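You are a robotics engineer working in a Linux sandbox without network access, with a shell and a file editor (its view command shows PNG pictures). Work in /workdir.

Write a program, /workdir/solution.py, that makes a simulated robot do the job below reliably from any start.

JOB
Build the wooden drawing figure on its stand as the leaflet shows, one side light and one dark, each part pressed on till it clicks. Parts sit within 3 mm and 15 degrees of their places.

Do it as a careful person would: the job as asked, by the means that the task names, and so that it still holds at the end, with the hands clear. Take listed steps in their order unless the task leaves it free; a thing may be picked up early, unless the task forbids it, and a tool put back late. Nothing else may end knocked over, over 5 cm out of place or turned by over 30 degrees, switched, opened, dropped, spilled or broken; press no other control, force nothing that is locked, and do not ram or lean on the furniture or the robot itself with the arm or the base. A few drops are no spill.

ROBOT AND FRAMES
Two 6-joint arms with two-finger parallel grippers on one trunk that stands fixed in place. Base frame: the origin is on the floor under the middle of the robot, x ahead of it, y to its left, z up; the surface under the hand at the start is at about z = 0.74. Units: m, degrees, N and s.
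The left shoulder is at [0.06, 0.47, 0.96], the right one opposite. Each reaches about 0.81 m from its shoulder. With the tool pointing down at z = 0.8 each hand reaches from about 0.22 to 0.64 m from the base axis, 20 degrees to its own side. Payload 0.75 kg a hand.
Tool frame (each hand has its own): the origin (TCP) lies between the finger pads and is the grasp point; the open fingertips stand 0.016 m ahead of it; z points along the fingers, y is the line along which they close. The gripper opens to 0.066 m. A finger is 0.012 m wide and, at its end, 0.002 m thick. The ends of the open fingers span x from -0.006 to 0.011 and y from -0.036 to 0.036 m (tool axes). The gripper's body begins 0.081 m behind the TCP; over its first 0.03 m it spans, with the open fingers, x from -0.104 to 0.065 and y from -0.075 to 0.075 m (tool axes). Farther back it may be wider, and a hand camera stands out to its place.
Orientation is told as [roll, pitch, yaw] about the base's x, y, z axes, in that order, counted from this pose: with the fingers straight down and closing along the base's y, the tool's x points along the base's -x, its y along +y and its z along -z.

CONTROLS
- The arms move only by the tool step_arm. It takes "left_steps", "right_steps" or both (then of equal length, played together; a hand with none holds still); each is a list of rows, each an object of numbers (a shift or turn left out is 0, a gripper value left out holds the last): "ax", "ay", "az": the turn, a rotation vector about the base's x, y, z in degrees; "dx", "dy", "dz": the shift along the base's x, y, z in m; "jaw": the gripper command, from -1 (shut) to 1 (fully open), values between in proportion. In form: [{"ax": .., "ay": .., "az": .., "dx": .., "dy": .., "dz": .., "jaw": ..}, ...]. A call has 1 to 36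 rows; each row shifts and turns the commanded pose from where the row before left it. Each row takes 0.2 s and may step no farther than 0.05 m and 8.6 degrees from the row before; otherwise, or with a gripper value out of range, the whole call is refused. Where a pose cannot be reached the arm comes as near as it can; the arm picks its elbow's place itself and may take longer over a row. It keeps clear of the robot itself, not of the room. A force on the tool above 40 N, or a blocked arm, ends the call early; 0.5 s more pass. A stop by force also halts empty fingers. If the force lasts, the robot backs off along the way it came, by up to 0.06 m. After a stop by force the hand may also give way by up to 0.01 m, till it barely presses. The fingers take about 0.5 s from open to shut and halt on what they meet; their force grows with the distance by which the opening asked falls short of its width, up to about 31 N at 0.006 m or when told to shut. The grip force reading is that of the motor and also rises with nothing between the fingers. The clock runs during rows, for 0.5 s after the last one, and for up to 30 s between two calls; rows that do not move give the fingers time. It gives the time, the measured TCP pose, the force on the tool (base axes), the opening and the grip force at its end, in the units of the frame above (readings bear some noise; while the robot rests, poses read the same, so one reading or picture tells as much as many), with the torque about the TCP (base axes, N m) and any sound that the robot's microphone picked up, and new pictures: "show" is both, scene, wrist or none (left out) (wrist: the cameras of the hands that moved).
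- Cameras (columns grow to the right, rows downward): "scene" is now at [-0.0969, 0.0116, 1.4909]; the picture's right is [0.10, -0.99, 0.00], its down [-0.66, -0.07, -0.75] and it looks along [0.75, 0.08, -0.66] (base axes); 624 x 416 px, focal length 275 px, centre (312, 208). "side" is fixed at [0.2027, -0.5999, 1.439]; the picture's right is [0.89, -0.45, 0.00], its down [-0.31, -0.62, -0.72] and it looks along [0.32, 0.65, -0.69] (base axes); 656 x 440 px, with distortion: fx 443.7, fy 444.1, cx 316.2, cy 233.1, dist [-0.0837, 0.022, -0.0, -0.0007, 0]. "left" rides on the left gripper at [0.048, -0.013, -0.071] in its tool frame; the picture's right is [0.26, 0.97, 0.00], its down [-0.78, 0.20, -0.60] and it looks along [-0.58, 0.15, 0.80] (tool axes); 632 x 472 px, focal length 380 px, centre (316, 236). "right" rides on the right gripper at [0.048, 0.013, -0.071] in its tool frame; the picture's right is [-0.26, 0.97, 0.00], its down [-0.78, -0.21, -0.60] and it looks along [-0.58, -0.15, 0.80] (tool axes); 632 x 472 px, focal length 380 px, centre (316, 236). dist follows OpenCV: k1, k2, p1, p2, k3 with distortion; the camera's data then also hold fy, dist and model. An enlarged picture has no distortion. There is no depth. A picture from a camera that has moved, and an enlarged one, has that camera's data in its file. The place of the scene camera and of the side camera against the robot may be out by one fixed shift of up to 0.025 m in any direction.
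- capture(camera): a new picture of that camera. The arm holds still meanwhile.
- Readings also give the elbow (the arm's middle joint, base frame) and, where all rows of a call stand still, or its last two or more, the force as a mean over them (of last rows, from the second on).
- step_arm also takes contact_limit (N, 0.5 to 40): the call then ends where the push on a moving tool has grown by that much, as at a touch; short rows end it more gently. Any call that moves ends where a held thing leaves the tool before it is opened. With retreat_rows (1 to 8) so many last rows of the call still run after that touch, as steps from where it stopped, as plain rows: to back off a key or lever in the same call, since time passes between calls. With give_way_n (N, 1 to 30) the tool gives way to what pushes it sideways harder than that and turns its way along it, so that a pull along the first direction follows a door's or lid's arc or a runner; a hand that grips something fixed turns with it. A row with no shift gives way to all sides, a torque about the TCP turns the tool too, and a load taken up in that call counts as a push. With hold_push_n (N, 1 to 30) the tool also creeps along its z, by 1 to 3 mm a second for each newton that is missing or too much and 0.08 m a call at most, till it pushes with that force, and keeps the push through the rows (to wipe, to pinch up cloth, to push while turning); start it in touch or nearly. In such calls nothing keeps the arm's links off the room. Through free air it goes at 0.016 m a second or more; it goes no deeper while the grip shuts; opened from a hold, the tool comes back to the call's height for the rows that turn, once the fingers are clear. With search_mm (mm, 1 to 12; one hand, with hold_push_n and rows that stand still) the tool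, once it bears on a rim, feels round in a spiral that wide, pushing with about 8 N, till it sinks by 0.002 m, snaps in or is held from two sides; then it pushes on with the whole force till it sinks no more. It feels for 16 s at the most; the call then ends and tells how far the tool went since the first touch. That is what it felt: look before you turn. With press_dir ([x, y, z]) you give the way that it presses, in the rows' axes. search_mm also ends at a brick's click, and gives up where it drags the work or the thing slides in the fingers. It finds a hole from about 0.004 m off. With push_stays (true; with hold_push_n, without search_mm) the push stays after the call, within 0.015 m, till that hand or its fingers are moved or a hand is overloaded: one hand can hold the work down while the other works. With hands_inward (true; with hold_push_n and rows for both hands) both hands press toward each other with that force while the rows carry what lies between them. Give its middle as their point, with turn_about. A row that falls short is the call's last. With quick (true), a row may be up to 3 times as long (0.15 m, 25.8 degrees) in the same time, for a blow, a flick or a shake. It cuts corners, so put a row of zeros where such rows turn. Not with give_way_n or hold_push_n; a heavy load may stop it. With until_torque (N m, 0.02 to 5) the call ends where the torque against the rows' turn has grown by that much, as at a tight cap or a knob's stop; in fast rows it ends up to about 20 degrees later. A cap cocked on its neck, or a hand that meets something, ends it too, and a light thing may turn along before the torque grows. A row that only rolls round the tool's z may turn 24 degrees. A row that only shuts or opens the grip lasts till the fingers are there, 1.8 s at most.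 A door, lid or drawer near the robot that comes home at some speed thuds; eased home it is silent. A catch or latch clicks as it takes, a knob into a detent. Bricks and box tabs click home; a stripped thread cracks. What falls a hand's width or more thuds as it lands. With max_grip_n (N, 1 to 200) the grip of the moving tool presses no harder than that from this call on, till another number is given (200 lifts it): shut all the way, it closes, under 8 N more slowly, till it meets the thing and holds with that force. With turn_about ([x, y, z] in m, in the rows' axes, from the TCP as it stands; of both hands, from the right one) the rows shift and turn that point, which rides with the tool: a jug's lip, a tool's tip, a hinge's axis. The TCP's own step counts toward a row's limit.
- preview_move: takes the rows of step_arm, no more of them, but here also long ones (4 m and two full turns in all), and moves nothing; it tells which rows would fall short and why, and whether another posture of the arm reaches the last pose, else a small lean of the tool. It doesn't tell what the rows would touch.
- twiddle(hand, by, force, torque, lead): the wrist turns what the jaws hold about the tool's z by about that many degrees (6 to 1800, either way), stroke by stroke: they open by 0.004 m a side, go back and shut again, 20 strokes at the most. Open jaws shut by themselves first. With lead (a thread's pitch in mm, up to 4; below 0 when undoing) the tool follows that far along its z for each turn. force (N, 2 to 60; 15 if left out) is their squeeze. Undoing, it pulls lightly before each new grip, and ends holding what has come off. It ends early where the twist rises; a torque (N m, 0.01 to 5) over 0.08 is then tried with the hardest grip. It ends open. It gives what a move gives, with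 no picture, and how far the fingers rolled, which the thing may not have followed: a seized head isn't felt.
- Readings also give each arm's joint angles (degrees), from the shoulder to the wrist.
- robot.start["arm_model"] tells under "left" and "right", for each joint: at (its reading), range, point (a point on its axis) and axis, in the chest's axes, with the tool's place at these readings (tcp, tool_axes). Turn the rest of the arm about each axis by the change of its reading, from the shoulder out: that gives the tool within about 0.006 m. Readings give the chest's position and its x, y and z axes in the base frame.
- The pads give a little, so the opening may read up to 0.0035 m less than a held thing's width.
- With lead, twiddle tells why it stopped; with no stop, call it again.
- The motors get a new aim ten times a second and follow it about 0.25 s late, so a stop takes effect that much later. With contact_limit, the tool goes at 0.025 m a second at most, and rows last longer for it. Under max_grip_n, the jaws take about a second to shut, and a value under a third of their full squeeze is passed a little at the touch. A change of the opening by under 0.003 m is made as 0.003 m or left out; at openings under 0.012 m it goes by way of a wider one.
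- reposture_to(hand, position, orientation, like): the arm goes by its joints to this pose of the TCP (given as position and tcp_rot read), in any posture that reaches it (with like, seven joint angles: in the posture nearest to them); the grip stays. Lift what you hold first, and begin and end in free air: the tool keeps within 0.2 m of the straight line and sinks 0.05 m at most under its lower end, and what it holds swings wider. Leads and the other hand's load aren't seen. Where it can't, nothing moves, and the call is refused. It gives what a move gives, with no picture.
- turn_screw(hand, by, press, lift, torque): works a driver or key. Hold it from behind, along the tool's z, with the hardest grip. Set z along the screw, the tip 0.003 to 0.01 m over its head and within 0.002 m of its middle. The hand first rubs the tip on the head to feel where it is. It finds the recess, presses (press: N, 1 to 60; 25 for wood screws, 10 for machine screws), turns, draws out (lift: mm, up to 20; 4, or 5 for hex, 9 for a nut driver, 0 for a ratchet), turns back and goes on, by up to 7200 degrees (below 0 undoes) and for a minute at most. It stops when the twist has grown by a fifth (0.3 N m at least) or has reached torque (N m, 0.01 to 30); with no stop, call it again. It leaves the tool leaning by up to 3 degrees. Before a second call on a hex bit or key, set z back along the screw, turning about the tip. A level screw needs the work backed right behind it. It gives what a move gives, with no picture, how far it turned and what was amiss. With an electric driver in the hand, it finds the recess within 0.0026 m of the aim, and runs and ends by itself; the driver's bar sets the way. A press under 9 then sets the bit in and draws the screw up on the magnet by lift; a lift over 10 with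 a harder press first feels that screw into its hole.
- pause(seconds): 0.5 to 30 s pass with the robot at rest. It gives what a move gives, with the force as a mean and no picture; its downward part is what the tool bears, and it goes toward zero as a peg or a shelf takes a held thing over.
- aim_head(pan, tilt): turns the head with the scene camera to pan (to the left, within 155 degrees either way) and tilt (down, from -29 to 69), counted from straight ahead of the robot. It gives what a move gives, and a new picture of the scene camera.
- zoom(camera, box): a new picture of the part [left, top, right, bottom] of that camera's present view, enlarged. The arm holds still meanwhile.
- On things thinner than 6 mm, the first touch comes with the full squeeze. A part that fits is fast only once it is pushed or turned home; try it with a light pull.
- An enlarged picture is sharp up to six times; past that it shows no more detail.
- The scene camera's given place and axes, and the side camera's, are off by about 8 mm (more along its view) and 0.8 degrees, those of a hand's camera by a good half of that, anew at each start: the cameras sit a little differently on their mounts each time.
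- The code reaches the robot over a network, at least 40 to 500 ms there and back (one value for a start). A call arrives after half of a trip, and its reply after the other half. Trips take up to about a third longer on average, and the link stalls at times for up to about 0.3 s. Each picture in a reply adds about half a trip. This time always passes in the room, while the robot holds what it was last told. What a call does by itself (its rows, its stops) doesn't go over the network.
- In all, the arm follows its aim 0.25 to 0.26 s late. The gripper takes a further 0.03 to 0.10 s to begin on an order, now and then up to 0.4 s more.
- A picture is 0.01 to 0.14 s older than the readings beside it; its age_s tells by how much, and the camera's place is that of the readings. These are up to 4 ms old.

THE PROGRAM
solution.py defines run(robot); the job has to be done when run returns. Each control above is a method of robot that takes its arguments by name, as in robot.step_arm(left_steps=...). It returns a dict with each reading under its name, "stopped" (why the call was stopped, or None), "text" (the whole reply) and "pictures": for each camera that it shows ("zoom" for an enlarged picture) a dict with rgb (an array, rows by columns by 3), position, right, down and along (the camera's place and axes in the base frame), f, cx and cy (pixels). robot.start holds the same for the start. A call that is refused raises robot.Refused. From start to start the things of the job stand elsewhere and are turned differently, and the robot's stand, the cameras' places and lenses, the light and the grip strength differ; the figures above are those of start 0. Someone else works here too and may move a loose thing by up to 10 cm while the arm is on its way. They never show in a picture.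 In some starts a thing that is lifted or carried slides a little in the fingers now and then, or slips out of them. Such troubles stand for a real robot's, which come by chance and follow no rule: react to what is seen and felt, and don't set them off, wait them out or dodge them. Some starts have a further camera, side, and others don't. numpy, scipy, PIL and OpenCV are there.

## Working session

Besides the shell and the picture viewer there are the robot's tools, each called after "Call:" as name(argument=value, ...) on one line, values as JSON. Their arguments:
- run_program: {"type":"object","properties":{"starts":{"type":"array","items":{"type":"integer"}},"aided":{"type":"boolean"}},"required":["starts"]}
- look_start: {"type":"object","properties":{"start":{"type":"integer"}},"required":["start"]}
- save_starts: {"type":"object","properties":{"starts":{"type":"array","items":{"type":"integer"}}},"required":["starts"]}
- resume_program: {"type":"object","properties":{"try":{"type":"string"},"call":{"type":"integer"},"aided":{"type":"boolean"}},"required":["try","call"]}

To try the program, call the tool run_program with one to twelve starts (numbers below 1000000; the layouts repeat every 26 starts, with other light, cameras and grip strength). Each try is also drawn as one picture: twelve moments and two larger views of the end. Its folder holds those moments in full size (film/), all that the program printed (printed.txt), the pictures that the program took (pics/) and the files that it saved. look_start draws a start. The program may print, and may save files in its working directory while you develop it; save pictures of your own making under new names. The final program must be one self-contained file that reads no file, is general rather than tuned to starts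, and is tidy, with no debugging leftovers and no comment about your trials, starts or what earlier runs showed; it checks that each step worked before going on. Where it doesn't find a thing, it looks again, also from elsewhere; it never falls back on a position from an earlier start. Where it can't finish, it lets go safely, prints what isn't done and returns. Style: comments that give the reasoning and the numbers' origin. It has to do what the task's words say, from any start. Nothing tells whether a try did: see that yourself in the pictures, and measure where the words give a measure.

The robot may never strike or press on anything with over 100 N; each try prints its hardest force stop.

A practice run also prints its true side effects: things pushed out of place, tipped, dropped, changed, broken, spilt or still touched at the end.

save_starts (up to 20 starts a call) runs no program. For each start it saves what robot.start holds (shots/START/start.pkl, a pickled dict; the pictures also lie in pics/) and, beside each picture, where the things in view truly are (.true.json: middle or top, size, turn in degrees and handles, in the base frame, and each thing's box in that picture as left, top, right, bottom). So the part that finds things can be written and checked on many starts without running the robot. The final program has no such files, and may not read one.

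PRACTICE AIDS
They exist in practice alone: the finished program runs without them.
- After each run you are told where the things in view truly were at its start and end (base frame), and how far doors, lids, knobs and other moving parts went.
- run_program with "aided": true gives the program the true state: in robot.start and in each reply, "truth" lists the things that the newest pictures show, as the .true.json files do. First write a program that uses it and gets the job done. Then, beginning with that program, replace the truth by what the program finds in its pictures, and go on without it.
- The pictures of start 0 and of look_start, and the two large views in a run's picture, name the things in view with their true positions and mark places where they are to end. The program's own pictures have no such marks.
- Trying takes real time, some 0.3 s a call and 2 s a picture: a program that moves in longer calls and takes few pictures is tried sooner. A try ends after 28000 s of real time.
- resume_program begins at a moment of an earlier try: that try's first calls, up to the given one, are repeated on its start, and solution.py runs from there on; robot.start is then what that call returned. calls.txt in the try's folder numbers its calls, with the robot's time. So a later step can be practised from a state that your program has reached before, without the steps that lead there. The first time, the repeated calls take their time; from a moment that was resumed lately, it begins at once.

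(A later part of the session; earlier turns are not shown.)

Call:
run_program(starts=[106,46,50,135,137,139,140,141,143,146,148,149])

```text
start 106: the program ran to its end; ended at 1434 s after 989 calls; force stops 0; side effects: none; picture: runs/050_start106/film.png
truly, at the start (base frame, m): weighted figure stand middle [0.629, -0.102, 0.828], turned 177.0 degrees; light foot middle [0.39, 0.455, 0.749], turned -170.0 degrees; light shin middle [0.446, 0.364, 0.757], turned -5.0 degrees; light thigh middle [0.507, 0.345, 0.759], turned -89.0 degrees; dark foot middle [0.482, -0.113, 0.758], turned 69.0 degrees; dark shin middle [0.401, -0.077, 0.757], turned 83.0 degrees; dark thigh middle [0.545, 0.057, 0.759], turned -28.0 degrees; hips middle [0.644, 0.125, 0.755], turned 175.0 degrees; chest middle [0.404, 0.115, 0.764], turned 106.0 degrees; head middle [0.577, 0.34, 0.772], turned -90.0 degrees; light upper arm middle [0.667, 0.22, 0.748], turned 22.0 degrees; light forearm middle [0.665, 0.354, 0.746], turned 176.0 degrees; light hand middle [0.62, 0.389, 0.753], turned -95.0 degrees; dark upper arm middle [0.498, 0.093, 0.757], turned -70.0 degrees; dark forearm middle [0.467, -0.027, 0.755], turned 53.0 degrees; dark hand middle [0.44, -0.237, 0.746], turned 123.0 degrees
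truly, at the end (base frame, m): weighted figure stand middle [0.408, 0.05, 0.83], turned -89.0 degrees; light foot middle [0.397, 0.069, 0.781], turned -90.0 degrees; light shin middle [0.408, 0.069, 0.817], turned 105.0 degrees; light thigh middle [0.408, 0.069, 0.876], turned 96.0 degrees; dark foot middle [0.398, 0.031, 0.781], turned -88.0 degrees; dark shin middle [0.408, 0.031, 0.817], turned -120.0 degrees; dark thigh middle [0.408, 0.031, 0.876], turned -101.0 degrees; hips middle [0.408, 0.05, 0.924], turned 91.0 degrees; chest middle [0.408, 0.05, 0.972], turned -89.0 degrees; head middle [0.408, 0.05, 1.024], turned -121.0 degrees; light upper arm middle [0.407, 0.087, 1.024], turned 9.0 degrees; light forearm middle [0.407, 0.087, 1.066], turned 47.0 degrees; light hand middle [0.407, 0.087, 1.098], turned 92.0 degrees; dark upper arm middle [0.409, 0.013, 1.024], turned -139.0 degrees; dark forearm middle [0.409, 0.013, 1.066], turned -105.0 degrees; dark hand middle [0.409, 0.013, 1.098], turned 90.0 degrees
The figure is built; every part was heard to click.

start 46: the program ran to its end; ended at 1429 s after 989 calls; force stops 0; side effects: none; picture: runs/050_start46/film.png
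truly, at the start (base frame, m): weighted figure stand middle [0.512, 0.02, 0.83], turned -90.0 degrees; light foot middle [0.466, 0.348, 0.749], turned -123.0 degrees; light shin middle [0.485, 0.247, 0.757], turned 40.0 degrees; light thigh middle [0.375, 0.307, 0.759], turned -138.0 degrees; dark foot middle [0.406, -0.109, 0.758], turned -170.0 degrees; dark shin middle [0.421, -0.222, 0.757], turned -133.0 degrees; dark thigh middle [0.471, -0.321, 0.75], turned 163.0 degrees; hips middle [0.637, -0.021, 0.755], turned 78.0 degrees; chest middle [0.334, -0.045, 0.757], turned -123.0 degrees; head middle [0.577, 0.24, 0.772], turned -90.0 degrees; light upper arm middle [0.56, 0.099, 0.757], turned -162.0 degrees; light forearm middle [0.654, 0.216, 0.746], turned 127.0 degrees; light hand middle [0.442, 0.294, 0.755], turned 89.0 degrees; dark upper arm middle [0.461, -0.078, 0.757], turned 178.0 degrees; dark forearm middle [0.52, -0.142, 0.755], turned 39.0 degrees; dark hand middle [0.344, 0.101, 0.746], turned -34.0 degrees
truly, at the end (base frame, m): weighted figure stand middle [0.513, 0.02, 0.83], turned -89.0 degrees; light foot middle [0.502, 0.038, 0.781], turned -88.0 degrees; light shin middle [0.512, 0.039, 0.817], turned 69.0 degrees; light thigh middle [0.512, 0.039, 0.876], turned 105.0 degrees; dark foot middle [0.503, 0.0, 0.781], turned -87.0 degrees; dark shin middle [0.513, 0.001, 0.817], turned -72.0 degrees; dark thigh middle [0.513, 0.001, 0.876], turned -73.0 degrees; hips middle [0.513, 0.02, 0.924], turned 92.0 degrees; chest middle [0.513, 0.02, 0.972], turned -89.0 degrees; head middle [0.513, 0.02, 1.024], turned -120.0 degrees; light upper arm middle [0.512, 0.057, 1.024], turned 106.0 degrees; light forearm middle [0.512, 0.057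, 1.066], turned 108.0 degrees; light hand middle [0.512, 0.057, 1.098], turned 93.0 degrees; dark upper arm middle [0.513, -0.017, 1.024], turned -74.0 degrees; dark forearm middle [0.513, -0.017, 1.066], turned -131.0 degrees; dark hand middle [0.513, -0.017, 1.098], turned -90.0 degrees
The figure is built; every part was heard to click.

start 50: the program ran to its end; ended at 1748 s after 1010 calls; force stops 0; side effects: none; picture: runs/050_start50/film.png
truly, at the start (base frame, m): weighted figure stand middle [0.343, 0.003, 0.827], turned 11.0 degrees; light foot middle [0.33, -0.246, 0.749], turned 168.0 degrees; light shin middle [0.324, 0.162, 0.748], turned -136.0 degrees; light thigh middle [0.537, 0.12, 0.759], turned 84.0 degrees; dark foot middle [0.519, -0.131, 0.758], turned 8.0 degrees; dark shin middle [0.418, -0.115, 0.757], turned -108.0 degrees; dark thigh middle [0.346, -0.139, 0.754], turned -115.0 degrees; hips middle [0.652, 0.052, 0.755], turned -157.0 degrees; chest middle [0.638, -0.239, 0.757], turned -162.0 degrees; head middle [0.577, 0.14, 0.772], turned -90.0 degrees; light upper arm middle [0.413, 0.24, 0.748], turned -133.0 degrees; light forearm middle [0.425, 0.19, 0.755], turned -111.0 degrees; light hand middle [0.622, 0.198, 0.751], turned 44.0 degrees; dark upper arm middle [0.387, -0.227, 0.757], turned 170.0 degrees; dark forearm middle [0.463, -0.228, 0.755], turned 89.0 degrees; dark hand middle [0.535, -0.171, 0.755], turned -172.0 degrees
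truly, at the end (base frame, m): weighted figure stand middle [0.426, 0.007, 0.83], turned -91.0 degrees; light foot middle [0.416, 0.026, 0.781], turned -91.0 degrees; light shin middle [0.426, 0.026, 0.817], turned -106.0 degrees; light thigh middle [0.426, 0.026, 0.876], turned 104.0 degrees; dark foot middle [0.415, -0.012, 0.781], turned -87.0 degrees; dark shin middle [0.425, -0.012, 0.817], turned -99.0 degrees; dark thigh middle [0.425, -0.012, 0.876], turned -142.0 degrees; hips middle [0.426, 0.007, 0.924], turned 87.0 degrees; chest middle [0.426, 0.007, 0.972], turned -91.0 degrees; head middle [0.426, 0.007, 1.024], turned 163.0 degrees; light upper arm middle [0.426, 0.044, 1.024], turned 75.0 degrees; light forearm middle [0.426, 0.044, 1.066], turned 106.0 degrees; light hand middle [0.426, 0.044, 1.098], turned 92.0 degrees; dark upper arm middle [0.425, -0.03, 1.024], turned -74.0 degrees; dark forearm middle [0.425, -0.03, 1.066], turned -77.0 degrees; dark hand middle [0.425, -0.03, 1.098], turned 88.0 degrees
The figure is built; every part was heard to click.

start 135: the program ran to its end; ended at 1647 s after 983 calls; force stops 0; side effects: none; picture: runs/050_start135/film.png
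truly, at the start (base frame, m): weighted figure stand middle [0.359, 0.017, 0.83], turned 177.0 degrees; light foot middle [0.294, -0.111, 0.749], turned 126.0 degrees; light shin middle [0.4, 0.166, 0.757], turned -158.0 degrees; light thigh middle [0.276, 0.239, 0.75], turned -141.0 degrees; dark foot middle [0.444, -0.184, 0.758], turned -163.0 degrees; dark shin middle [0.347, -0.25, 0.757], turned -150.0 degrees; dark thigh middle [0.49, -0.237, 0.759], turned 105.0 degrees; hips middle [0.606, -0.04, 0.755], turned -171.0 degrees; chest middle [0.58, -0.161, 0.759], turned 62.0 degrees; head middle [0.527, 0.19, 0.772], turned -90.0 degrees; light upper arm middle [0.544, 0.056, 0.757], turned 115.0 degrees; light forearm middle [0.402, 0.268, 0.755], turned 99.0 degrees; light hand middle [0.614, 0.179, 0.746], turned -70.0 degrees; dark upper arm middle [0.422, -0.12, 0.757], turned 180.0 degrees; dark forearm middle [0.381, -0.071, 0.755], turned -142.0 degrees; dark hand middle [0.518, -0.121, 0.755], turned -72.0 degrees
truly, at the end (base frame, m): weighted figure stand middle [0.428, -0.003, 0.83], turned -90.0 degrees; light foot middle [0.417, 0.015, 0.781], turned -90.0 degrees; light shin middle [0.428, 0.016, 0.817], turned 76.0 degrees; light thigh middle [0.428, 0.016, 0.876], turned 135.0 degrees; dark foot middle [0.418, -0.023, 0.781], turned -87.0 degrees; dark shin middle [0.428, -0.022, 0.817], turned -74.0 degrees; dark thigh middle [0.428, -0.022, 0.876], turned -104.0 degrees; hips middle [0.428, -0.003, 0.924], turned 90.0 degrees; chest middle [0.428, -0.003, 0.972], turned -90.0 degrees; head middle [0.428, -0.003, 1.024], turned -75.0 degrees; light upper arm middle [0.427, 0.034, 1.024], turned 91.0 degrees; light forearm middle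 [0.427, 0.034, 1.066], turned 45.0 degrees; light hand middle [0.427, 0.034, 1.098], turned 93.0 degrees; dark upper arm middle [0.428, -0.04, 1.024], turned -72.0 degrees; dark forearm middle [0.428, -0.04, 1.066], turned -74.0 degrees; dark hand middle [0.428, -0.04, 1.099], turned 174.0 degrees
Setback at the dark hand: the dark hand and its seat don't show where they should.
Setback at the dark hand: the dark hand and its seat don't show where they should.
Setback at the dark hand: the dark hand and its seat don't show where they should.
Setback at the dark hand: the dark hand and its seat don't show where they should.
All parts are on their pins, but 1 of them weren't heard to click.

start 137: the program ran to its end; ended at 1572 s after 851 calls; force stops 0; side effects: none; picture: runs/050_start137/film.png
truly, at the start (base frame, m): weighted figure stand middle [0.462, -0.08, 0.83], turned -90.0 degrees; light foot middle [0.595, -0.125, 0.749], turned -37.0 degrees; light shin middle [0.44, 0.14, 0.757], turned -41.0 degrees; light thigh middle [0.344, 0.2, 0.759], turned 99.0 degrees; dark foot middle [0.34, -0.303, 0.758], turned 46.0 degrees; dark shin middle [0.457, -0.318, 0.757], turned -88.0 degrees; dark thigh middle [0.624, -0.265, 0.75], turned -148.0 degrees; hips middle [0.555, -0.022, 0.764], turned -96.0 degrees; chest middle [0.326, -0.438, 0.755], turned 173.0 degrees; head middle [0.527, 0.14, 0.772], turned -90.0 degrees; light upper arm middle [0.274, -0.191, 0.748], turned 173.0 degrees; light forearm middle [0.52, 0.19, 0.755], turned -11.0 degrees; light hand middle [0.606, 0.147, 0.746], turned -54.0 degrees; dark upper arm middle [0.464, -0.209, 0.757], turned 180.0 degrees; dark forearm middle [0.396, -0.306, 0.755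], turned 60.0 degrees; dark hand middle [0.491, -0.348, 0.755], turned 151.0 degrees
truly, at the end (base frame, m): weighted figure stand middle [0.464, -0.08, 0.83], turned -89.0 degrees; light foot middle [0.453, -0.061, 0.781], turned -89.0 degrees; light shin middle [0.464, -0.061, 0.817], turned 107.0 degrees; light thigh middle [0.464, -0.061, 0.876], turned 72.0 degrees; dark foot middle [0.454, -0.098, 0.781], turned -91.0 degrees; dark shin middle [0.464, -0.099, 0.817], turned -106.0 degrees; dark thigh middle [0.464, -0.099, 0.876], turned -95.0 degrees; hips middle [0.464, -0.08, 0.924], turned 92.0 degrees; chest middle [0.464, -0.08, 0.972], turned -89.0 degrees; head middle [0.464, -0.08, 1.024], turned -79.0 degrees; light upper arm middle [0.463, -0.043, 1.024], turned 81.0 degrees; light forearm middle [0.463, -0.043, 1.066], turned 73.0 degrees; light hand middle [0.463, -0.043, 1.098], turned 89.0 degrees; dark upper arm middle [0.464, -0.117, 1.024], turned -74.0 degrees; dark forearm middle [0.464, -0.117, 1.066], turned -71.0 degrees; dark hand middle [0.464, -0.117, 1.098], turned 87.0 degrees
Setback at the dark foot: the dark foot and its seat don't show where they should.
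The figure is built; every part was heard to click.

start 139: the program ran to its end; ended at 1240 s after 865 calls; force stops 0; side effects: none; picture: runs/050_start139/film.png
truly, at the start (base frame, m): weighted figure stand middle [0.462, -0.03, 0.83], turned -90.0 degrees; light foot middle [0.285, 0.026, 0.749], turned 89.0 degrees; light shin middle [0.41, 0.124, 0.757], turned 6.0 degrees; light thigh middle [0.275, 0.228, 0.75], turned -178.0 degrees; dark foot middle [0.358, -0.121, 0.758], turned -168.0 degrees; dark shin middle [0.417, -0.161, 0.757], turned -87.0 degrees; dark thigh middle [0.501, -0.19, 0.759], turned -164.0 degrees; hips middle [0.473, 0.3, 0.755], turned 169.0 degrees; chest middle [0.459, -0.365, 0.755], turned -32.0 degrees; head middle [0.527, 0.19, 0.772], turned -90.0 degrees; light upper arm middle [0.555, -0.025, 0.757], turned -25.0 degrees; light forearm middle [0.478, 0.175, 0.755], turned 28.0 degrees; light hand middle [0.559, 0.232, 0.755], turned 119.0 degrees; dark upper arm middle [0.366, -0.049, 0.757], turned 86.0 degrees; dark forearm middle [0.386, -0.232, 0.755], turned 3.0 degrees; dark hand middle [0.302, -0.053, 0.746], turned 36.0 degrees
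truly, at the end (base frame, m): weighted figure stand middle [0.464, -0.03, 0.83], turned -88.0 degrees; light foot middle [0.453, -0.012, 0.781], turned -87.0 degrees; light shin middle [0.463, -0.011, 0.817], turned 80.0 degrees; light thigh middle [0.463, -0.011, 0.876], turned 79.0 degrees; dark foot middle [0.454, -0.049, 0.781], turned -90.0 degrees; dark shin middle [0.464, -0.049, 0.817], turned -115.0 degrees; dark thigh middle [0.464, -0.049, 0.876], turned -102.0 degrees; hips middle [0.464, -0.03, 0.924], turned 90.0 degrees; chest middle [0.464, -0.03, 0.972], turned -89.0 degrees; head middle [0.464, -0.03, 1.024], turned -95.0 degrees; light upper arm middle [0.463, 0.007, 1.024], turned 155.0 degrees; light forearm middle [0.463, 0.007, 1.066], turned 78.0 degrees; light hand middle [0.463, 0.007, 1.098], turned 94.0 degrees; dark upper arm middle [0.465, -0.067, 1.024], turned -73.0 degrees; dark forearm middle [0.465, -0.067, 1.066], turned -74.0 degrees; dark hand middle [0.465, -0.067, 1.098], turned 89.0 degrees
The figure is built; every part was heard to click.

start 140: the program ran to its end; ended at 1759 s after 1066 calls; force stops 2, the hardest at 40 N; side effects: none; picture: runs/050_start140/film.png
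truly, at the start (base frame, m): weighted figure stand middle [0.585, 0.028, 0.827], turned 15.0 degrees; light foot middle [0.415, 0.4, 0.749], turned -49.0 degrees; light shin middle [0.275, 0.245, 0.749], turned 123.0 degrees; light thigh middle [0.537, 0.332, 0.759], turned 11.0 degrees; dark foot middle [0.353, -0.069, 0.758], turned 89.0 degrees; dark shin middle [0.412, -0.173, 0.757], turned -53.0 degrees; dark thigh middle [0.445, -0.287, 0.75], turned -87.0 degrees; hips middle [0.584, 0.144, 0.757], turned 165.0 degrees; chest middle [0.562, -0.097, 0.763], turned 90.0 degrees; head middle [0.527, 0.29, 0.772], turned -90.0 degrees; light upper arm middle [0.352, 0.197, 0.757], turned -16.0 degrees; light forearm middle [0.617, 0.236, 0.746], turned 152.0 degrees; light hand middle [0.574, 0.21, 0.748], turned -164.0 degrees; dark upper arm middle [0.352, 0.026, 0.757], turned -28.0 degrees; dark forearm middle [0.342, -0.017, 0.755], turned 50.0 degrees; dark hand middle [0.485, -0.103, 0.755], turned 72.0 degrees
truly, at the end (base frame, m): weighted figure stand middle [0.439, 0.01, 0.832], turned -80.0 degrees; light foot middle [0.426, 0.024, 0.782], turned -80.0 degrees; light shin middle [0.436, 0.028, 0.818], turned 42.0 degrees; light thigh middle [0.435, 0.032, 0.877], turned 46.0 degrees; dark foot middle [0.432, -0.014, 0.785], turned -81.0 degrees; dark shin middle [0.442, -0.01, 0.821], turned -112.0 degrees; dark thigh middle [0.441, -0.006, 0.88], turned -75.0 degrees; hips middle [0.438, 0.016, 0.926], turned 97.0 degrees; chest middle [0.437, 0.019, 0.974], turned -81.0 degrees; head middle [0.436, 0.023, 1.026], turned 136.0 degrees; light upper arm middle [0.431, 0.059, 1.023], turned 103.0 degrees; light forearm middle [0.43, 0.062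, 1.065], turned 77.0 degrees; light hand middle [0.43, 0.064, 1.097], turned 101.0 degrees; dark upper arm middle [0.442, -0.014, 1.028], turned -73.0 degrees; dark forearm middle [0.442, -0.011, 1.07], turned -27.0 degrees; dark hand middle [0.441, -0.009, 1.102], turned 101.0 degrees
Setback at the stand: the left arm was stopped (stopped in row 8 (left hand): the held thing left the tool; the commanded pose is now the measured one).
Setback at the stand: the left arm was stopped (stopped in row 2 (left hand): the force on the tool passed its limit at 40 N (the readings are from after the stop); the commanded pose is now the measured one).
Setback at the stand: the left arm was stopped (stopped in row 7 (left hand): the force on the tool passed its limit at 40 N (the readings are from after the stop); the commanded pose is now the measured one).
The figure is built; every part was heard to click.

start 141: the program ran to its end; ended at 947 s after 570 calls; force stops 0; side effects: none; picture: runs/050_start141/film.png
truly, at the start (base frame, m): weighted figure stand middle [0.33, 0.176, 0.826], turned 160.0 degrees; light foot middle [0.63, 0.046, 0.753], turned 2.0 degrees; light shin middle [0.381, 0.303, 0.757], turned -138.0 degrees; light thigh middle [0.516, 0.337, 0.759], turned 176.0 degrees; dark foot middle [0.394, 0.011, 0.758], turned 13.0 degrees; dark shin middle [0.461, -0.155, 0.757], turned 168.0 degrees; dark thigh middle [0.473, -0.229, 0.759], turned -73.0 degrees; hips middle [0.636, 0.132, 0.756], turned 33.0 degrees; chest middle [0.612, -0.041, 0.764], turned 76.0 degrees; head middle [0.577, 0.289, 0.772], turned -89.0 degrees; light upper arm middle [0.466, 0.171, 0.757], turned -117.0 degrees; light forearm middle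 [0.477, 0.386, 0.746], turned 84.0 degrees; light hand middle [0.653, 0.234, 0.746], turned 129.0 degrees; dark upper arm middle [0.389, -0.142, 0.757], turned 176.0 degrees; dark forearm middle [0.481, -0.078, 0.755], turned -139.0 degrees; dark hand middle [0.538, -0.196, 0.755], turned 148.0 degrees
truly, at the end (base frame, m): weighted figure stand middle [0.432, -0.002, 0.83], turned -89.0 degrees; light foot middle [0.422, 0.017, 0.781], turned -89.0 degrees; light shin middle [0.432, 0.017, 0.817], turned 64.0 degrees; light thigh middle [0.432, 0.017, 0.876], turned 72.0 degrees; dark foot middle [0.422, -0.02, 0.781], turned -91.0 degrees; dark shin middle [0.433, -0.021, 0.817], turned -103.0 degrees; dark thigh middle [0.433, -0.021, 0.876], turned -104.0 degrees; hips middle [0.432, -0.002, 0.924], turned 90.0 degrees; chest middle [0.345, -0.293, 0.755], turned 151.0 degrees; head middle [0.577, 0.289, 0.772], turned -89.0 degrees; light upper arm middle [0.465, 0.168, 0.757], turned -111.0 degrees; light forearm middle [0.477, 0.386, 0.746], turned 84.0 degrees; light hand middle [0.653, 0.234, 0.746], turned 129.0 degrees; dark upper arm middle [0.389, -0.142, 0.757], turned 176.0 degrees; dark forearm middle [0.482, -0.078, 0.755], turned -139.0 degrees; dark hand middle [0.538, -0.196, 0.755], turned 148.0 degrees
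Setback at the hips: the left arm was stopped (out of reach).
Setback at the chest: the left arm was stopped (out of reach).
Setback at the chest: the left arm was stopped (out of reach).
Setback at the chest: the left arm was stopped (out of reach).
Setback at the chest: the left arm was stopped (out of reach).
Setback at the chest: the left arm was stopped (out of reach).
Setback at the chest: the left arm was stopped (out of reach).
Setback at the chest: the left arm was stopped (out of reach).
Setback at the chest: the left arm was stopped (out of reach).
Setback at the chest: the left arm was stopped (out of reach).
Setback at the chest: the left arm was stopped (out of reach).
Setback at the chest: the left arm was stopped (out of reach).
Setback at the chest: the left arm was stopped (out of reach).
Setback at the chest: the left arm was stopped (out of reach).
Setback at the chest: the left arm was stopped (out of reach).
Setback at the chest: the left arm was stopped (out of reach).
Setback while clearing the hands: the left arm was stopped (out of reach).
Setback while clearing the hands: the left arm was stopped (out of reach).
Setback while clearing the hands: the left arm was stopped (out of reach).
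Not done: chest, head, light upper arm, dark upper arm, light forearm, dark forearm, light hand, dark hand

start 143: the program ran to its end; ended at 1520 s after 1109 calls; force stops 0; side effects: none; picture: runs/050_start143/film.png
truly, at the start (base frame, m): weighted figure stand middle [0.596, 0.168, 0.826], turned -29.0 degrees; light foot middle [0.293, 0.08, 0.749], turned -48.0 degrees; light shin middle [0.363, 0.315, 0.757], turned 178.0 degrees; light thigh middle [0.523, 0.335, 0.759], turned 48.0 degrees; dark foot middle [0.345, -0.058, 0.758], turned 110.0 degrees; dark shin middle [0.44, 0.0, 0.757], turned -58.0 degrees; dark thigh middle [0.349, -0.265, 0.75], turned 166.0 degrees; hips middle [0.365, 0.081, 0.764], turned 86.0 degrees; chest middle [0.56, -0.211, 0.763], turned -107.0 degrees; head middle [0.527, 0.29, 0.772], turned -90.0 degrees; light upper arm middle [0.454, 0.416, 0.748], turned -22.0 degrees; light forearm middle [0.434, 0.21, 0.755], turned 12.0 degrees; light hand middle [0.606, 0.295, 0.746], turned 133.0 degrees; dark upper arm middle [0.449, -0.144, 0.757], turned 42.0 degrees; dark forearm middle [0.426, -0.085, 0.755], turned 6.0 degrees; dark hand middle [0.426, -0.277, 0.746], turned 177.0 degrees
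truly, at the end (base frame, m): weighted figure stand middle [0.428, 0.018, 0.83], turned -87.0 degrees; light foot middle [0.416, 0.036, 0.781], turned -87.0 degrees; light shin middle [0.426, 0.037, 0.817], turned 109.0 degrees; light thigh middle [0.426, 0.037, 0.876], turned 77.0 degrees; dark foot middle [0.418, -0.002, 0.781], turned -87.0 degrees; dark shin middle [0.429, -0.001, 0.817], turned -73.0 degrees; dark thigh middle [0.429, -0.001, 0.876], turned -73.0 degrees; hips middle [0.428, 0.018, 0.924], turned 94.0 degrees; chest middle [0.428, 0.018, 0.972], turned -86.0 degrees; head middle [0.428, 0.018, 1.024], turned -99.0 degrees; light upper arm middle [0.425, 0.055, 1.024], turned 77.0 degrees; light forearm middle [0.425, 0.055, 1.066], turned 110.0 degrees; light hand middle [0.425, 0.055, 1.098], turned 96.0 degrees; dark upper arm middle [0.43, -0.019, 1.024], turned -97.0 degrees; dark forearm middle [0.43, -0.019, 1.066], turned -71.0 degrees; dark hand middle [0.43, -0.019, 1.098], turned 92.0 degrees
Setback at the chest: the right arm was stopped (stopped in row 7 (right hand): the held thing left the tool; the commanded pose is now the measured one).
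The figure is built. Pressed home and seen to be so, though no click was heard: light foot, dark foot

start 146: the program ran to its end; ended at 1867 s after 1071 calls; force stops 0; side effects: none; picture: runs/050_start146/film.png
truly, at the start (base frame, m): weighted figure stand middle [0.461, 0.027, 0.83], turned -95.0 degrees; light foot middle [0.59, 0.042, 0.749], turned 13.0 degrees; light shin middle [0.42, 0.231, 0.757], turned 115.0 degrees; light thigh middle [0.382, 0.318, 0.759], turned 79.0 degrees; dark foot middle [0.347, -0.043, 0.758], turned -140.0 degrees; dark shin middle [0.357, -0.161, 0.757], turned 99.0 degrees; dark thigh middle [0.347, -0.244, 0.759], turned 50.0 degrees; hips middle [0.311, 0.098, 0.759], turned -165.0 degrees; chest middle [0.547, -0.128, 0.763], turned -97.0 degrees; head middle [0.545, 0.241, 0.772], turned -95.0 degrees; light upper arm middle [0.423, 0.352, 0.748], turned 117.0 degrees; light forearm middle [0.574, 0.305, 0.755], turned 36.0 degrees; light hand middle [0.532, 0.312, 0.755], turned -100.0 degrees; dark upper arm middle [0.439, -0.081, 0.777], turned -95.0 degrees; dark forearm middle [0.401, -0.073, 0.755], turned 0.0 degrees; dark hand middle [0.486, -0.231, 0.755], turned 140.0 degrees
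truly, at the end (base frame, m): weighted figure stand middle [0.425, 0.007, 0.83], turned -93.0 degrees; light foot middle [0.416, 0.026, 0.781], turned -94.0 degrees; light shin middle [0.426, 0.026, 0.817], turned 71.0 degrees; light thigh middle [0.427, 0.026, 0.876], turned 73.0 degrees; dark foot middle [0.414, -0.012, 0.781], turned -93.0 degrees; dark shin middle [0.424, -0.012, 0.817], turned -111.0 degrees; dark thigh middle [0.424, -0.012, 0.876], turned -77.0 degrees; hips middle [0.425, 0.007, 0.924], turned 83.0 degrees; chest middle [0.425, 0.007, 0.972], turned -95.0 degrees; head middle [0.425, 0.007, 1.024], turned 129.0 degrees; light upper arm middle [0.428, 0.044, 1.024], turned 130.0 degrees; light forearm middle [0.428, 0.044, 1.066], turned 102.0 degrees; light hand middle [0.428, 0.044, 1.098], turned 91.0 degrees; dark upper arm middle [0.422, -0.03, 1.024], turned -116.0 degrees; dark forearm middle [0.422, -0.03, 1.066], turned -111.0 degrees; dark hand middle [0.422, -0.03, 1.098], turned 84.0 degrees
Setback at the dark foot: the dark foot doesn't find its pin.
The figure is built; every part was heard to click.

start 148: the program ran to its end; ended at 1760 s after 1025 calls; force stops 0; side effects: none; picture: runs/050_start148/film.png
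truly, at the start (base frame, m): weighted figure stand middle [0.533, 0.087, 0.83], turned -2.0 degrees; light foot middle [0.402, 0.402, 0.749], turned 103.0 degrees; light shin middle [0.424, 0.31, 0.757], turned -85.0 degrees; light thigh middle [0.6, 0.248, 0.75], turned -70.0 degrees; dark foot middle [0.332, -0.02, 0.758], turned 53.0 degrees; dark shin middle [0.391, -0.119, 0.757], turned -6.0 degrees; dark thigh middle [0.494, -0.254, 0.754], turned -162.0 degrees; hips middle [0.359, 0.101, 0.764], turned 75.0 degrees; chest middle [0.556, 0.185, 0.764], turned 162.0 degrees; head middle [0.527, 0.29, 0.772], turned -90.0 degrees; light upper arm middle [0.623, -0.038, 0.748], turned -160.0 degrees; light forearm middle [0.593, 0.36, 0.746], turned 14.0 degrees; light hand middle [0.599, 0.299, 0.746], turned -11.0 degrees; dark upper arm middle [0.44, -0.061, 0.757], turned -21.0 degrees; dark forearm middle [0.342, -0.112, 0.755], turned 6.0 degrees; dark hand middle [0.56, -0.009, 0.754], turned -79.0 degrees
truly, at the end (base frame, m): weighted figure stand middle [0.411, 0.018, 0.83], turned -85.0 degrees; light foot middle [0.399, 0.036, 0.781], turned -85.0 degrees; light shin middle [0.409, 0.037, 0.817], turned 109.0 degrees; light thigh middle [0.409, 0.037, 0.876], turned 117.0 degrees; dark foot middle [0.402, -0.003, 0.781], turned -84.0 degrees; dark shin middle [0.412, -0.001, 0.817], turned -68.0 degrees; dark thigh middle [0.412, -0.001, 0.876], turned 69.0 degrees; hips middle [0.411, 0.018, 0.924], turned 94.0 degrees; chest middle [0.411, 0.018, 0.972], turned -85.0 degrees; head middle [0.411, 0.018, 1.024], turned -70.0 degrees; light upper arm middle [0.407, 0.054, 1.024], turned -20.0 degrees; light forearm middle [0.407, 0.054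, 1.066], turned 98.0 degrees; light hand middle [0.407, 0.054, 1.098], turned 99.0 degrees; dark upper arm middle [0.414, -0.019, 1.024], turned -100.0 degrees; dark forearm middle [0.414, -0.019, 1.066], turned -67.0 degrees; dark hand middle [0.414, -0.019, 1.098], turned 94.0 degrees
Setback at the stand: the right arm was stopped (out of reach).
Setback at the chest: the chest sits too far askew in the fingers.
The figure is built; every part was heard to click.

start 149: the program ran to its end; ended at 1663 s after 1234 calls; force stops 0; side effects: none; picture: runs/050_start149/film.png
truly, at the start (base frame, m): weighted figure stand middle [0.486, 0.071, 0.83], turned -159.0 degrees; light foot middle [0.29, 0.167, 0.749], turned 48.0 degrees; light shin middle [0.344, 0.251, 0.757], turned -19.0 degrees; light thigh middle [0.275, 0.347, 0.75], turned 167.0 degrees; dark foot middle [0.356, -0.109, 0.758], turned -125.0 degrees; dark shin middle [0.465, -0.045, 0.757], turned 123.0 degrees; dark thigh middle [0.384, -0.267, 0.75], turned -39.0 degrees; hips middle [0.301, 0.055, 0.756], turned -37.0 degrees; chest middle [0.53, -0.21, 0.764], turned 78.0 degrees; head middle [0.527, 0.29, 0.772], turned -90.0 degrees; light upper arm middle [0.584, 0.077, 0.748], turned -179.0 degrees; light forearm middle [0.454, 0.366, 0.755], turned 1.0 degrees; light hand middle [0.312, 0.344, 0.751], turned -111.0 degrees; dark upper arm middle [0.426, -0.121, 0.757], turned -164.0 degrees; dark forearm middle [0.382, 0.024, 0.755], turned 74.0 degrees; dark hand middle [0.302, -0.173, 0.748], turned -53.0 degrees
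truly, at the end (base frame, m): weighted figure stand middle [0.476, 0.034, 0.83], turned -88.0 degrees; light foot middle [0.465, 0.052, 0.781], turned -89.0 degrees; light shin middle [0.475, 0.053, 0.817], turned 108.0 degrees; light thigh middle [0.475, 0.053, 0.876], turned 115.0 degrees; dark foot middle [0.466, 0.015, 0.781], turned -90.0 degrees; dark shin middle [0.476, 0.015, 0.817], turned -132.0 degrees; dark thigh middle [0.476, 0.015, 0.876], turned -14.0 degrees; hips middle [0.476, 0.034, 0.924], turned 90.0 degrees; chest middle [0.476, 0.034, 0.972], turned -88.0 degrees; head middle [0.476, 0.034, 1.024], turned 138.0 degrees; light upper arm middle [0.475, 0.071, 1.024], turned 68.0 degrees; light forearm middle [0.475, 0.071, 1.066], turned 81.0 degrees; light hand middle [0.475, 0.071, 1.098], turned 98.0 degrees; dark upper arm middle [0.477, -0.003, 1.024], turned -100.0 degrees; dark forearm middle [0.477, -0.003, 1.066], turned -79.0 degrees; dark hand middle [0.477, -0.003, 1.098], turned 91.0 degrees
Setback at the stand: the left arm was stopped (stopped in row 7 (left hand): the held thing left the tool; the commanded pose is now the measured one).
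Setback at the dark foot: the dark foot doesn't find its pin.
Setback at the light hand: the left arm was stopped (stopped in row 2 (left hand): the held thing left the tool; the commanded pose is now the measured one).
The figure is built. Pressed home and seen to be so, though no click was heard: light foot
```

```bash
cd /workdir; for s in 135 140 141; do ls runs/050_start$s | head; ls runs/050_start$s/pics | wc -l; done; tail -80 runs/050_start141/calls.txt | cut -c1-260
```

```text
calls.txt
film
film.png
pics
printed.txt
solution.py
720
calls.txt
film
film.png
pics
printed.txt
solution.py
818
calls.txt
film
film.png
pics
printed.txt
solution.py
396
491 868.3 s zoom
492 873.4 s step_arm
493 874.6 s step_arm
494 875.7 s step_arm
495 876.0 s capture
496 876.3 s zoom
497 876.7 s zoom
498 878.9 s step_arm
499 880.0 s step_arm
500 880.2 s capture
501 880.6 s zoom
502 880.9 s zoom
503 882.8 s step_arm
504 883.9 s step_arm
505 884.1 s capture
506 884.5 s zoom
507 884.9 s zoom
508 886.7 s step_arm
509 887.6 s step_arm
510 888.5 s step_arm
511 889.5 s step_arm
512 891.0 s step_arm
513 891.9 s step_arm
514 893.5 s step_arm
515 895.1 s step_arm
516 896.6 s step_arm
517 897.7 s step_arm
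518 898.6 s step_arm
519 899.6 s step_arm
520 900.5 s step_arm
521 901.4 s step_arm
522 902.3 s step_arm
523 903.2 s step_arm
524 904.2 s step_arm
525 905.1 s step_arm
526 906.0 s step_arm
527 907.0 s step_arm
528 907.9 s step_arm
529 908.8 s step_arm
530 909.7 s step_arm
531 910.7 s step_arm
532 911.6 s step_arm
533 912.5 s step_arm
534 913.4 s step_arm
535 914.3 s step_arm
536 915.2 s step_arm
537 916.2 s step_arm
538 917.1 s step_arm
539 918.0 s step_arm
540 919.0 s step_arm
541 919.9 s step_arm
542 920.8 s step_arm
543 921.7 s step_arm
544 922.6 s step_arm
545 923.6 s step_arm
546 924.5 s step_arm
547 925.4 s step_arm
548 926.3 s step_arm
549 927.3 s step_arm
550 928.2 s step_arm
551 929.1 s step_arm
552 930.0 s step_arm
553 931.0 s step_arm
554 931.9 s step_arm
555 933.0 s step_arm
556 933.9 s step_arm
557 934.9 s step_arm
558 935.8 s step_arm
559 936.7 s step_arm
560 937.6 s step_arm
561 938.5 s step_arm
562 939.5 s step_arm
563 940.4 s step_arm
564 941.3 s step_arm
565 942.2 s step_arm
566 943.1 s step_arm
567 944.3 s step_arm
568 945.2 s step_arm
569 946.1 s step_arm
570 947.1 s step_arm
```

View /workdir/runs/050_start141/film.png

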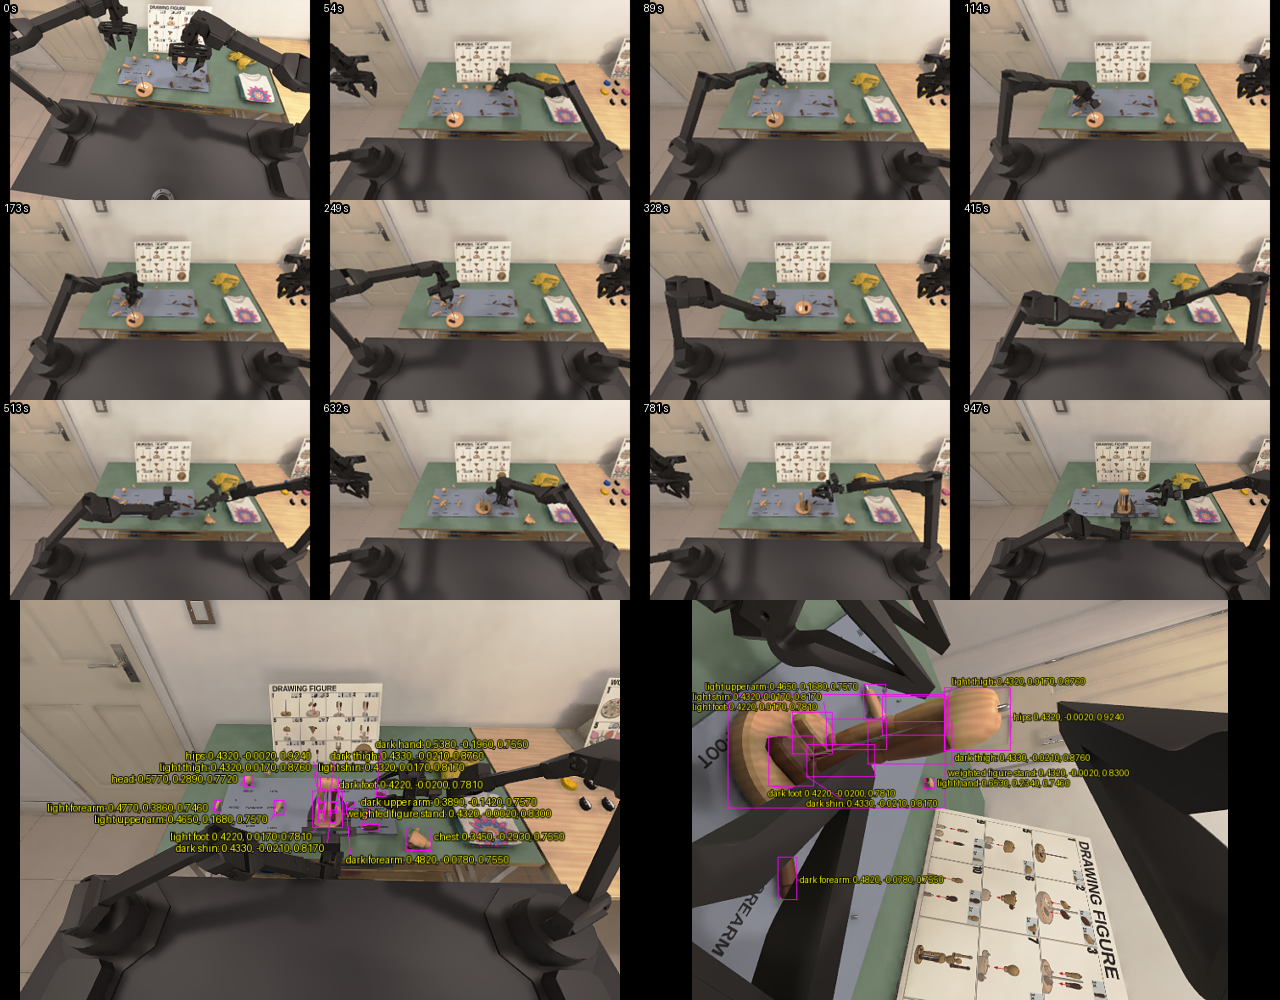

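```bash
cd /workdir; export OMP_NUM_THREADS=1; ls runs/050_start141/pics | tail -8; cat runs/050_start141/pics/$(ls runs/050_start141/pics | grep json | tail -3 | head -1); echo; ls runs/050_start135/pics | grep -v json | tail -75 | tr '\n' ' '; tail -130 runs/050_start135/calls.txt | awk '{printf "%s:%s ", $1, substr($4,1,4)}'; grep -n "def hover" -A8 solution.py; grep -n "def lookout" -A8 solution.py;  grep -n "def entry" -A8 solution.py; grep -n "def tell_roll" -B1 -A28 solution.py; grep -n "def fit_or_search" -A25 solution.py; grep -n "def strain" -A32 solution.py
```

```text
543_zoom.json
543_zoom.png
546_left.json
546_left.png
547_zoom.json
547_zoom.png
548_zoom.json
548_zoom.png
{"position": [0.3919, -0.0094, 0.8384], "right": [0.0392, 0.9822, -0.1836], "down": [-0.9065, 0.1122, 0.407], "along": [0.4204, 0.1505, 0.8948], "f": 379.6, "cx": 316.0, "cy": 236.0, "age_s": 0.018}
793_zoom.png 795_left.png 796_zoom.png 797_zoom.png 804_left.png 805_zoom.png 806_zoom.png 818_right.png 820_right.png 823_right.png 828_right.png 829_zoom.png 831_right.png 834_left.png 835_right.png 836_zoom.png 837_zoom.png 842_right.png 843_zoom.png 844_zoom.png 851_right.png 852_zoom.png 853_zoom.png 856_right.png 857_zoom.png 858_zoom.png 871_left.png 875_left.png 877_left.png 879_left.png 884_left.png 885_zoom.png 887_left.png 890_right.png 891_left.png 892_zoom.png 893_zoom.png 896_left.png 897_zoom.png 898_zoom.png 904_left.png 905_zoom.png 906_zoom.png 916_left.png 917_zoom.png 918_zoom.png 921_left.png 922_zoom.png 923_zoom.png 928_left.png 929_zoom.png 930_zoom.png 939_right.png 941_right.png 943_right.png 948_right.png 949_zoom.png 952_right.png 955_left.png 956_right.png 957_zoom.png 959_zoom.png 967_right.png 968_zoom.png 969_zoom.png 976_right.png 977_zoom.png 978_zoom.png 986_right.png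 987_zoom.png 988_zoom.png 989_right.png 990_zoom.png 991_zoom.png 996_right.png 854:step 855:step 856:step 857:step 858:step 859:step 860:capt 861:zoom 862:zoom 863:step 864:step 865:capt 866:zoom 867:zoom 868:step 869:step 870:step 871:step 872:capt 873:zoom 874:zoom 875:step 876:step 877:step 878:step 879:step 880:step 881:step 882:step 883:capt 884:step 885:capt 886:step 887:capt 888:step 889:step 890:step 891:step 892:capt 893:zoom 894:step 895:step 896:capt 897:step 898:step 899:capt 900:capt 901:zoom 902:zoom 903:step 904:step 905:step 906:step 907:step 908:step 909:step 910:capt 911:zoom 912:zoom 913:step 914:step 915:step 916:step 917:step 918:step 919:capt 920:zoom 921:zoom 922:step 923:step 924:step 925:step 926:step 927:step 928:step 929:capt 930:zoom 931:zoom 932:capt 933:zoom 934:zoom 935:step 936:step 937:step 938:step 939:capt 940:step 941:step 942:step 943:step 944:capt 945:zoom 946:zoom 947:step 948:step 949:step 950:step 951:capt 952:step 953:step 954:step 955:step 956:capt 957:zoom 958:zoom 959:step 960:step 961:step 962:step 963:capt 964:step 965:step 966:step 967:step 968:capt 969:zoom 970:zoom 971:step 972:step 973:step 974:step 975:capt 976:step 977:step 978:step 979:step 980:step 981:zoom 982:step 983:step 1647:def hover(T, up=0.03, back=0.0):
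1648-    return shift(0, 0, up) @ T @ shift(0, 0, -back)
1649-
1650-
1651-def entry(T):
1652-    """The pose from which a part is brought to its seat: clear of the figure, even if the arm is 15 mm off."""
1653-    return hover(T, 0.03, 0.04)
1654-
1655-
1642:def lookout(T, back=0.075):
1643-    """A pose short of T from which the camera has T's spot in view and the fingers don't hide it."""
1644-    return T @ shift(0.15 * back, 0, -back)
1645-
1646-
1647-def hover(T, up=0.03, back=0.0):
1648-    return shift(0, 0, up) @ T @ shift(0, 0, -back)
1649-
1650-
1651:def entry(T):
1652-    """The pose from which a part is brought to its seat: clear of the figure, even if the arm is 15 mm off."""
1653-    return hover(T, 0.03, 0.04)
1654-
1655-
1656-def table_poses(arm, name, places, grips, obstacles, twists=np.eye(4)):
1657-    """The tool's poses for each place and grip, their costs, and the openings on the way there."""
1658-    T = twisted(places[..., None, :, :] @ grips.poses, twists)
1659-    opening = opening_for(grips.widths, twists) + np.zeros(T.shape[:-2])
977-
978:def tell_roll(views, part, screens):
979-    """Finds a flat part's turn about its own axis. Only its width tells that, and a fit follows it by a few degrees only.
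980-
981-    Two turns give each width, so the nearer one is preferred.
982-    """
983-    guesses = [Thing(part.name, part.T @ rz(roll * DEG)) for roll in (0, 12, -12, 24, -24)]
984-    for guess in guesses:
985-        fit(views, [guess], [Slack([guess], guess.T, 1.5, (3, 3, 4))], (2, 1.5, 1, 0.7), screens)
986-    rolls = [rotvec(inv(part.T) @ guess.T)[2] for guess in guesses]
987-    score, roll = max(zip([guess.score - 0.25 * abs(roll) for guess, roll in zip(guesses, rolls)], rolls))
988-    if score > 0.5:
989-        part.T = part.T @ rz(roll)
990-
991-
992-def tell_shoulders(view, chest, screens):
993-    """Turns the chest round if its dark shoulder is the paler one; its outline is the same either way.
994-
995-    Like spots on both shoulders are compared: light wood is paler by 0.4 to 1 (log). A shadow may
996-    mislead one view, so views add up.
997-    """
998-    ways = unit(unit(view.T[:3, 3] - chest.centre) + RANDOM.uniform(-0.7, 0.7, (200, 3)))
999-    points = (apply(chest.T, np.multiply([(-SHOULDERS, 0, 52), (SHOULDERS, 0, 52)], MM))[:, None] + 11.5 * MM * ways).reshape(-1, 3)
1000-    pixels = view.project(points)[0]
1001-    clear = view.holds(pixels, 2) & (sample(view.wood, pixels[None])[0] > 0.5)
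1002-    for hull in [Hull(view, thing, piece) for thing in [chest, *screens] for piece in thing.pieces]:
1003-        if hull.shows:
1004-            clear &= ~((hull.outside(pixels) < 0) & hull.hides(points))
1005-    light, dark = np.log(sample(view.rgb, pixels.reshape(2, -1, 2))[..., 1] + 8)
1006-    pairs = clear.reshape(2, -1).all(0)
535:def fit_or_search(views, things, slacks, reaches, screens, clues, reach):
536-    """Fits as things stand, and again after shifting the first slack's members to where the clues (things) show best.
537-
538-    A search may be misled by look-alikes, and a fit by edges nearby; the one with more outline on edges is kept.
539-    """
540-    found = search(views, clues, [*screens, *(thing for thing in things if thing not in clues)], slacks[0].members, reach)
541-    members, tried = [*things, *(member for slack in slacks for member in slack.members)], []
542-    start = [vars(member).copy() for member in members]
543-    for first in [ORIGIN] + [found] * int(np.linalg.norm(found) > 1.5 * MM):
544-        for member, state in zip(members, start):
545-            vars(member).update(state)
546-        fresh = [copy.copy(slack) for slack in slacks]
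547-        fresh[0].move(np.r_[first @ fresh[0].hinge[:3, :3], 0, 0, 0])
548-        fit(views, things, fresh, reaches, screens)
549-        tried.append((sum((thing.score - 0.3) * thing.seen for thing in things), [vars(member).copy() for member in members]))
550-    for member, state in zip(members, max(tried, key=lambda entry: entry[0])[1]):
551-        vars(member).update(state)
552-
553-
554-def mean_score(things):
555-    return np.average([thing.score for thing in things], weights=[thing.seen + 1 for thing in things])
556-
557-
558-def matches(line, wooden, shifts):
559-    """How well these points of an outline would lie on wooden edges after each of these shifts."""
560-    view = line.view
1481:def strain(arm, T):
1482-    """The cost of postures: none in the middle of the joints' ranges, endless beyond them."""
1483-    q = arm.joints(T)
1484-    spare = np.minimum(q - RANGES[:, 0], RANGES[:, 1] - q)
1485-    # The tool lies up to 6 degrees from where it is read; the straighter the wrist, the more the rolls turn for that.
1486-    spare[..., 3::2] = (spare[..., 3::2] + 7 * DEG) * np.sin(q[..., 4:5]) - 7 * DEG
1487-    cost = 3 * (np.clip(1 - spare / (np.array([10, 10, 30, 15, 20, 15]) * DEG), 0, 1) ** 2).sum(-1)
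1488-    cost = np.where((spare < 0).any(-1), np.nan, cost)
1489-    fair = ~np.isnan(cost)
1490-    fair[fair] = ~on_robot(arm, T[fair])
1491-    return np.where(fair, cost, np.inf)
1492-
1493-
1494-def stretch(arm, T):
1495-    """How nearly the elbow is straight at these tool poses: 0 with 40 mm of reach to spare, 1 with none."""
1496-    return ramp(arm.joints(T, anyhow=True)[..., 2], 55 * DEG, STRAIGHT + DEG)
1497-
1498-
1499-def lowest(T, points):
1500-    return (T[..., 2, :3] @ points.T).min(-1) + T[..., 2, 3]
1501-
1502-
1503-class Obstacles:
1504-    """What an arm has to keep clear of, as clouds of points, and the table."""
1505-
1506-    def __init__(self, board, things, clutter):
1507-        self.board, self.things = board, list(things)
1508-        pins = apply(board.T, [(u * MM, v * MM, z * MM) for u, v in BOARD_PINS for z in (2, 5, 8)])
1509-        # A leaning finger may meet the board's rim above its tip. Grazing it by 2 mm does no harm.
1510-        rim = apply(board.T, np.insert(BOARD_RIM, 2, -2, axis=1) * MM)
1511-        self.fine = np.vstack([pins, rim] + [apply(thing.T, skin(thing.name, 3 * MM)) for thing in self.things])
1512-        self.coarse = np.vstack([pins, clutter] + [apply(thing.T, skin(thing.name, 8 * MM)) for thing in self.things])
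1513-
```

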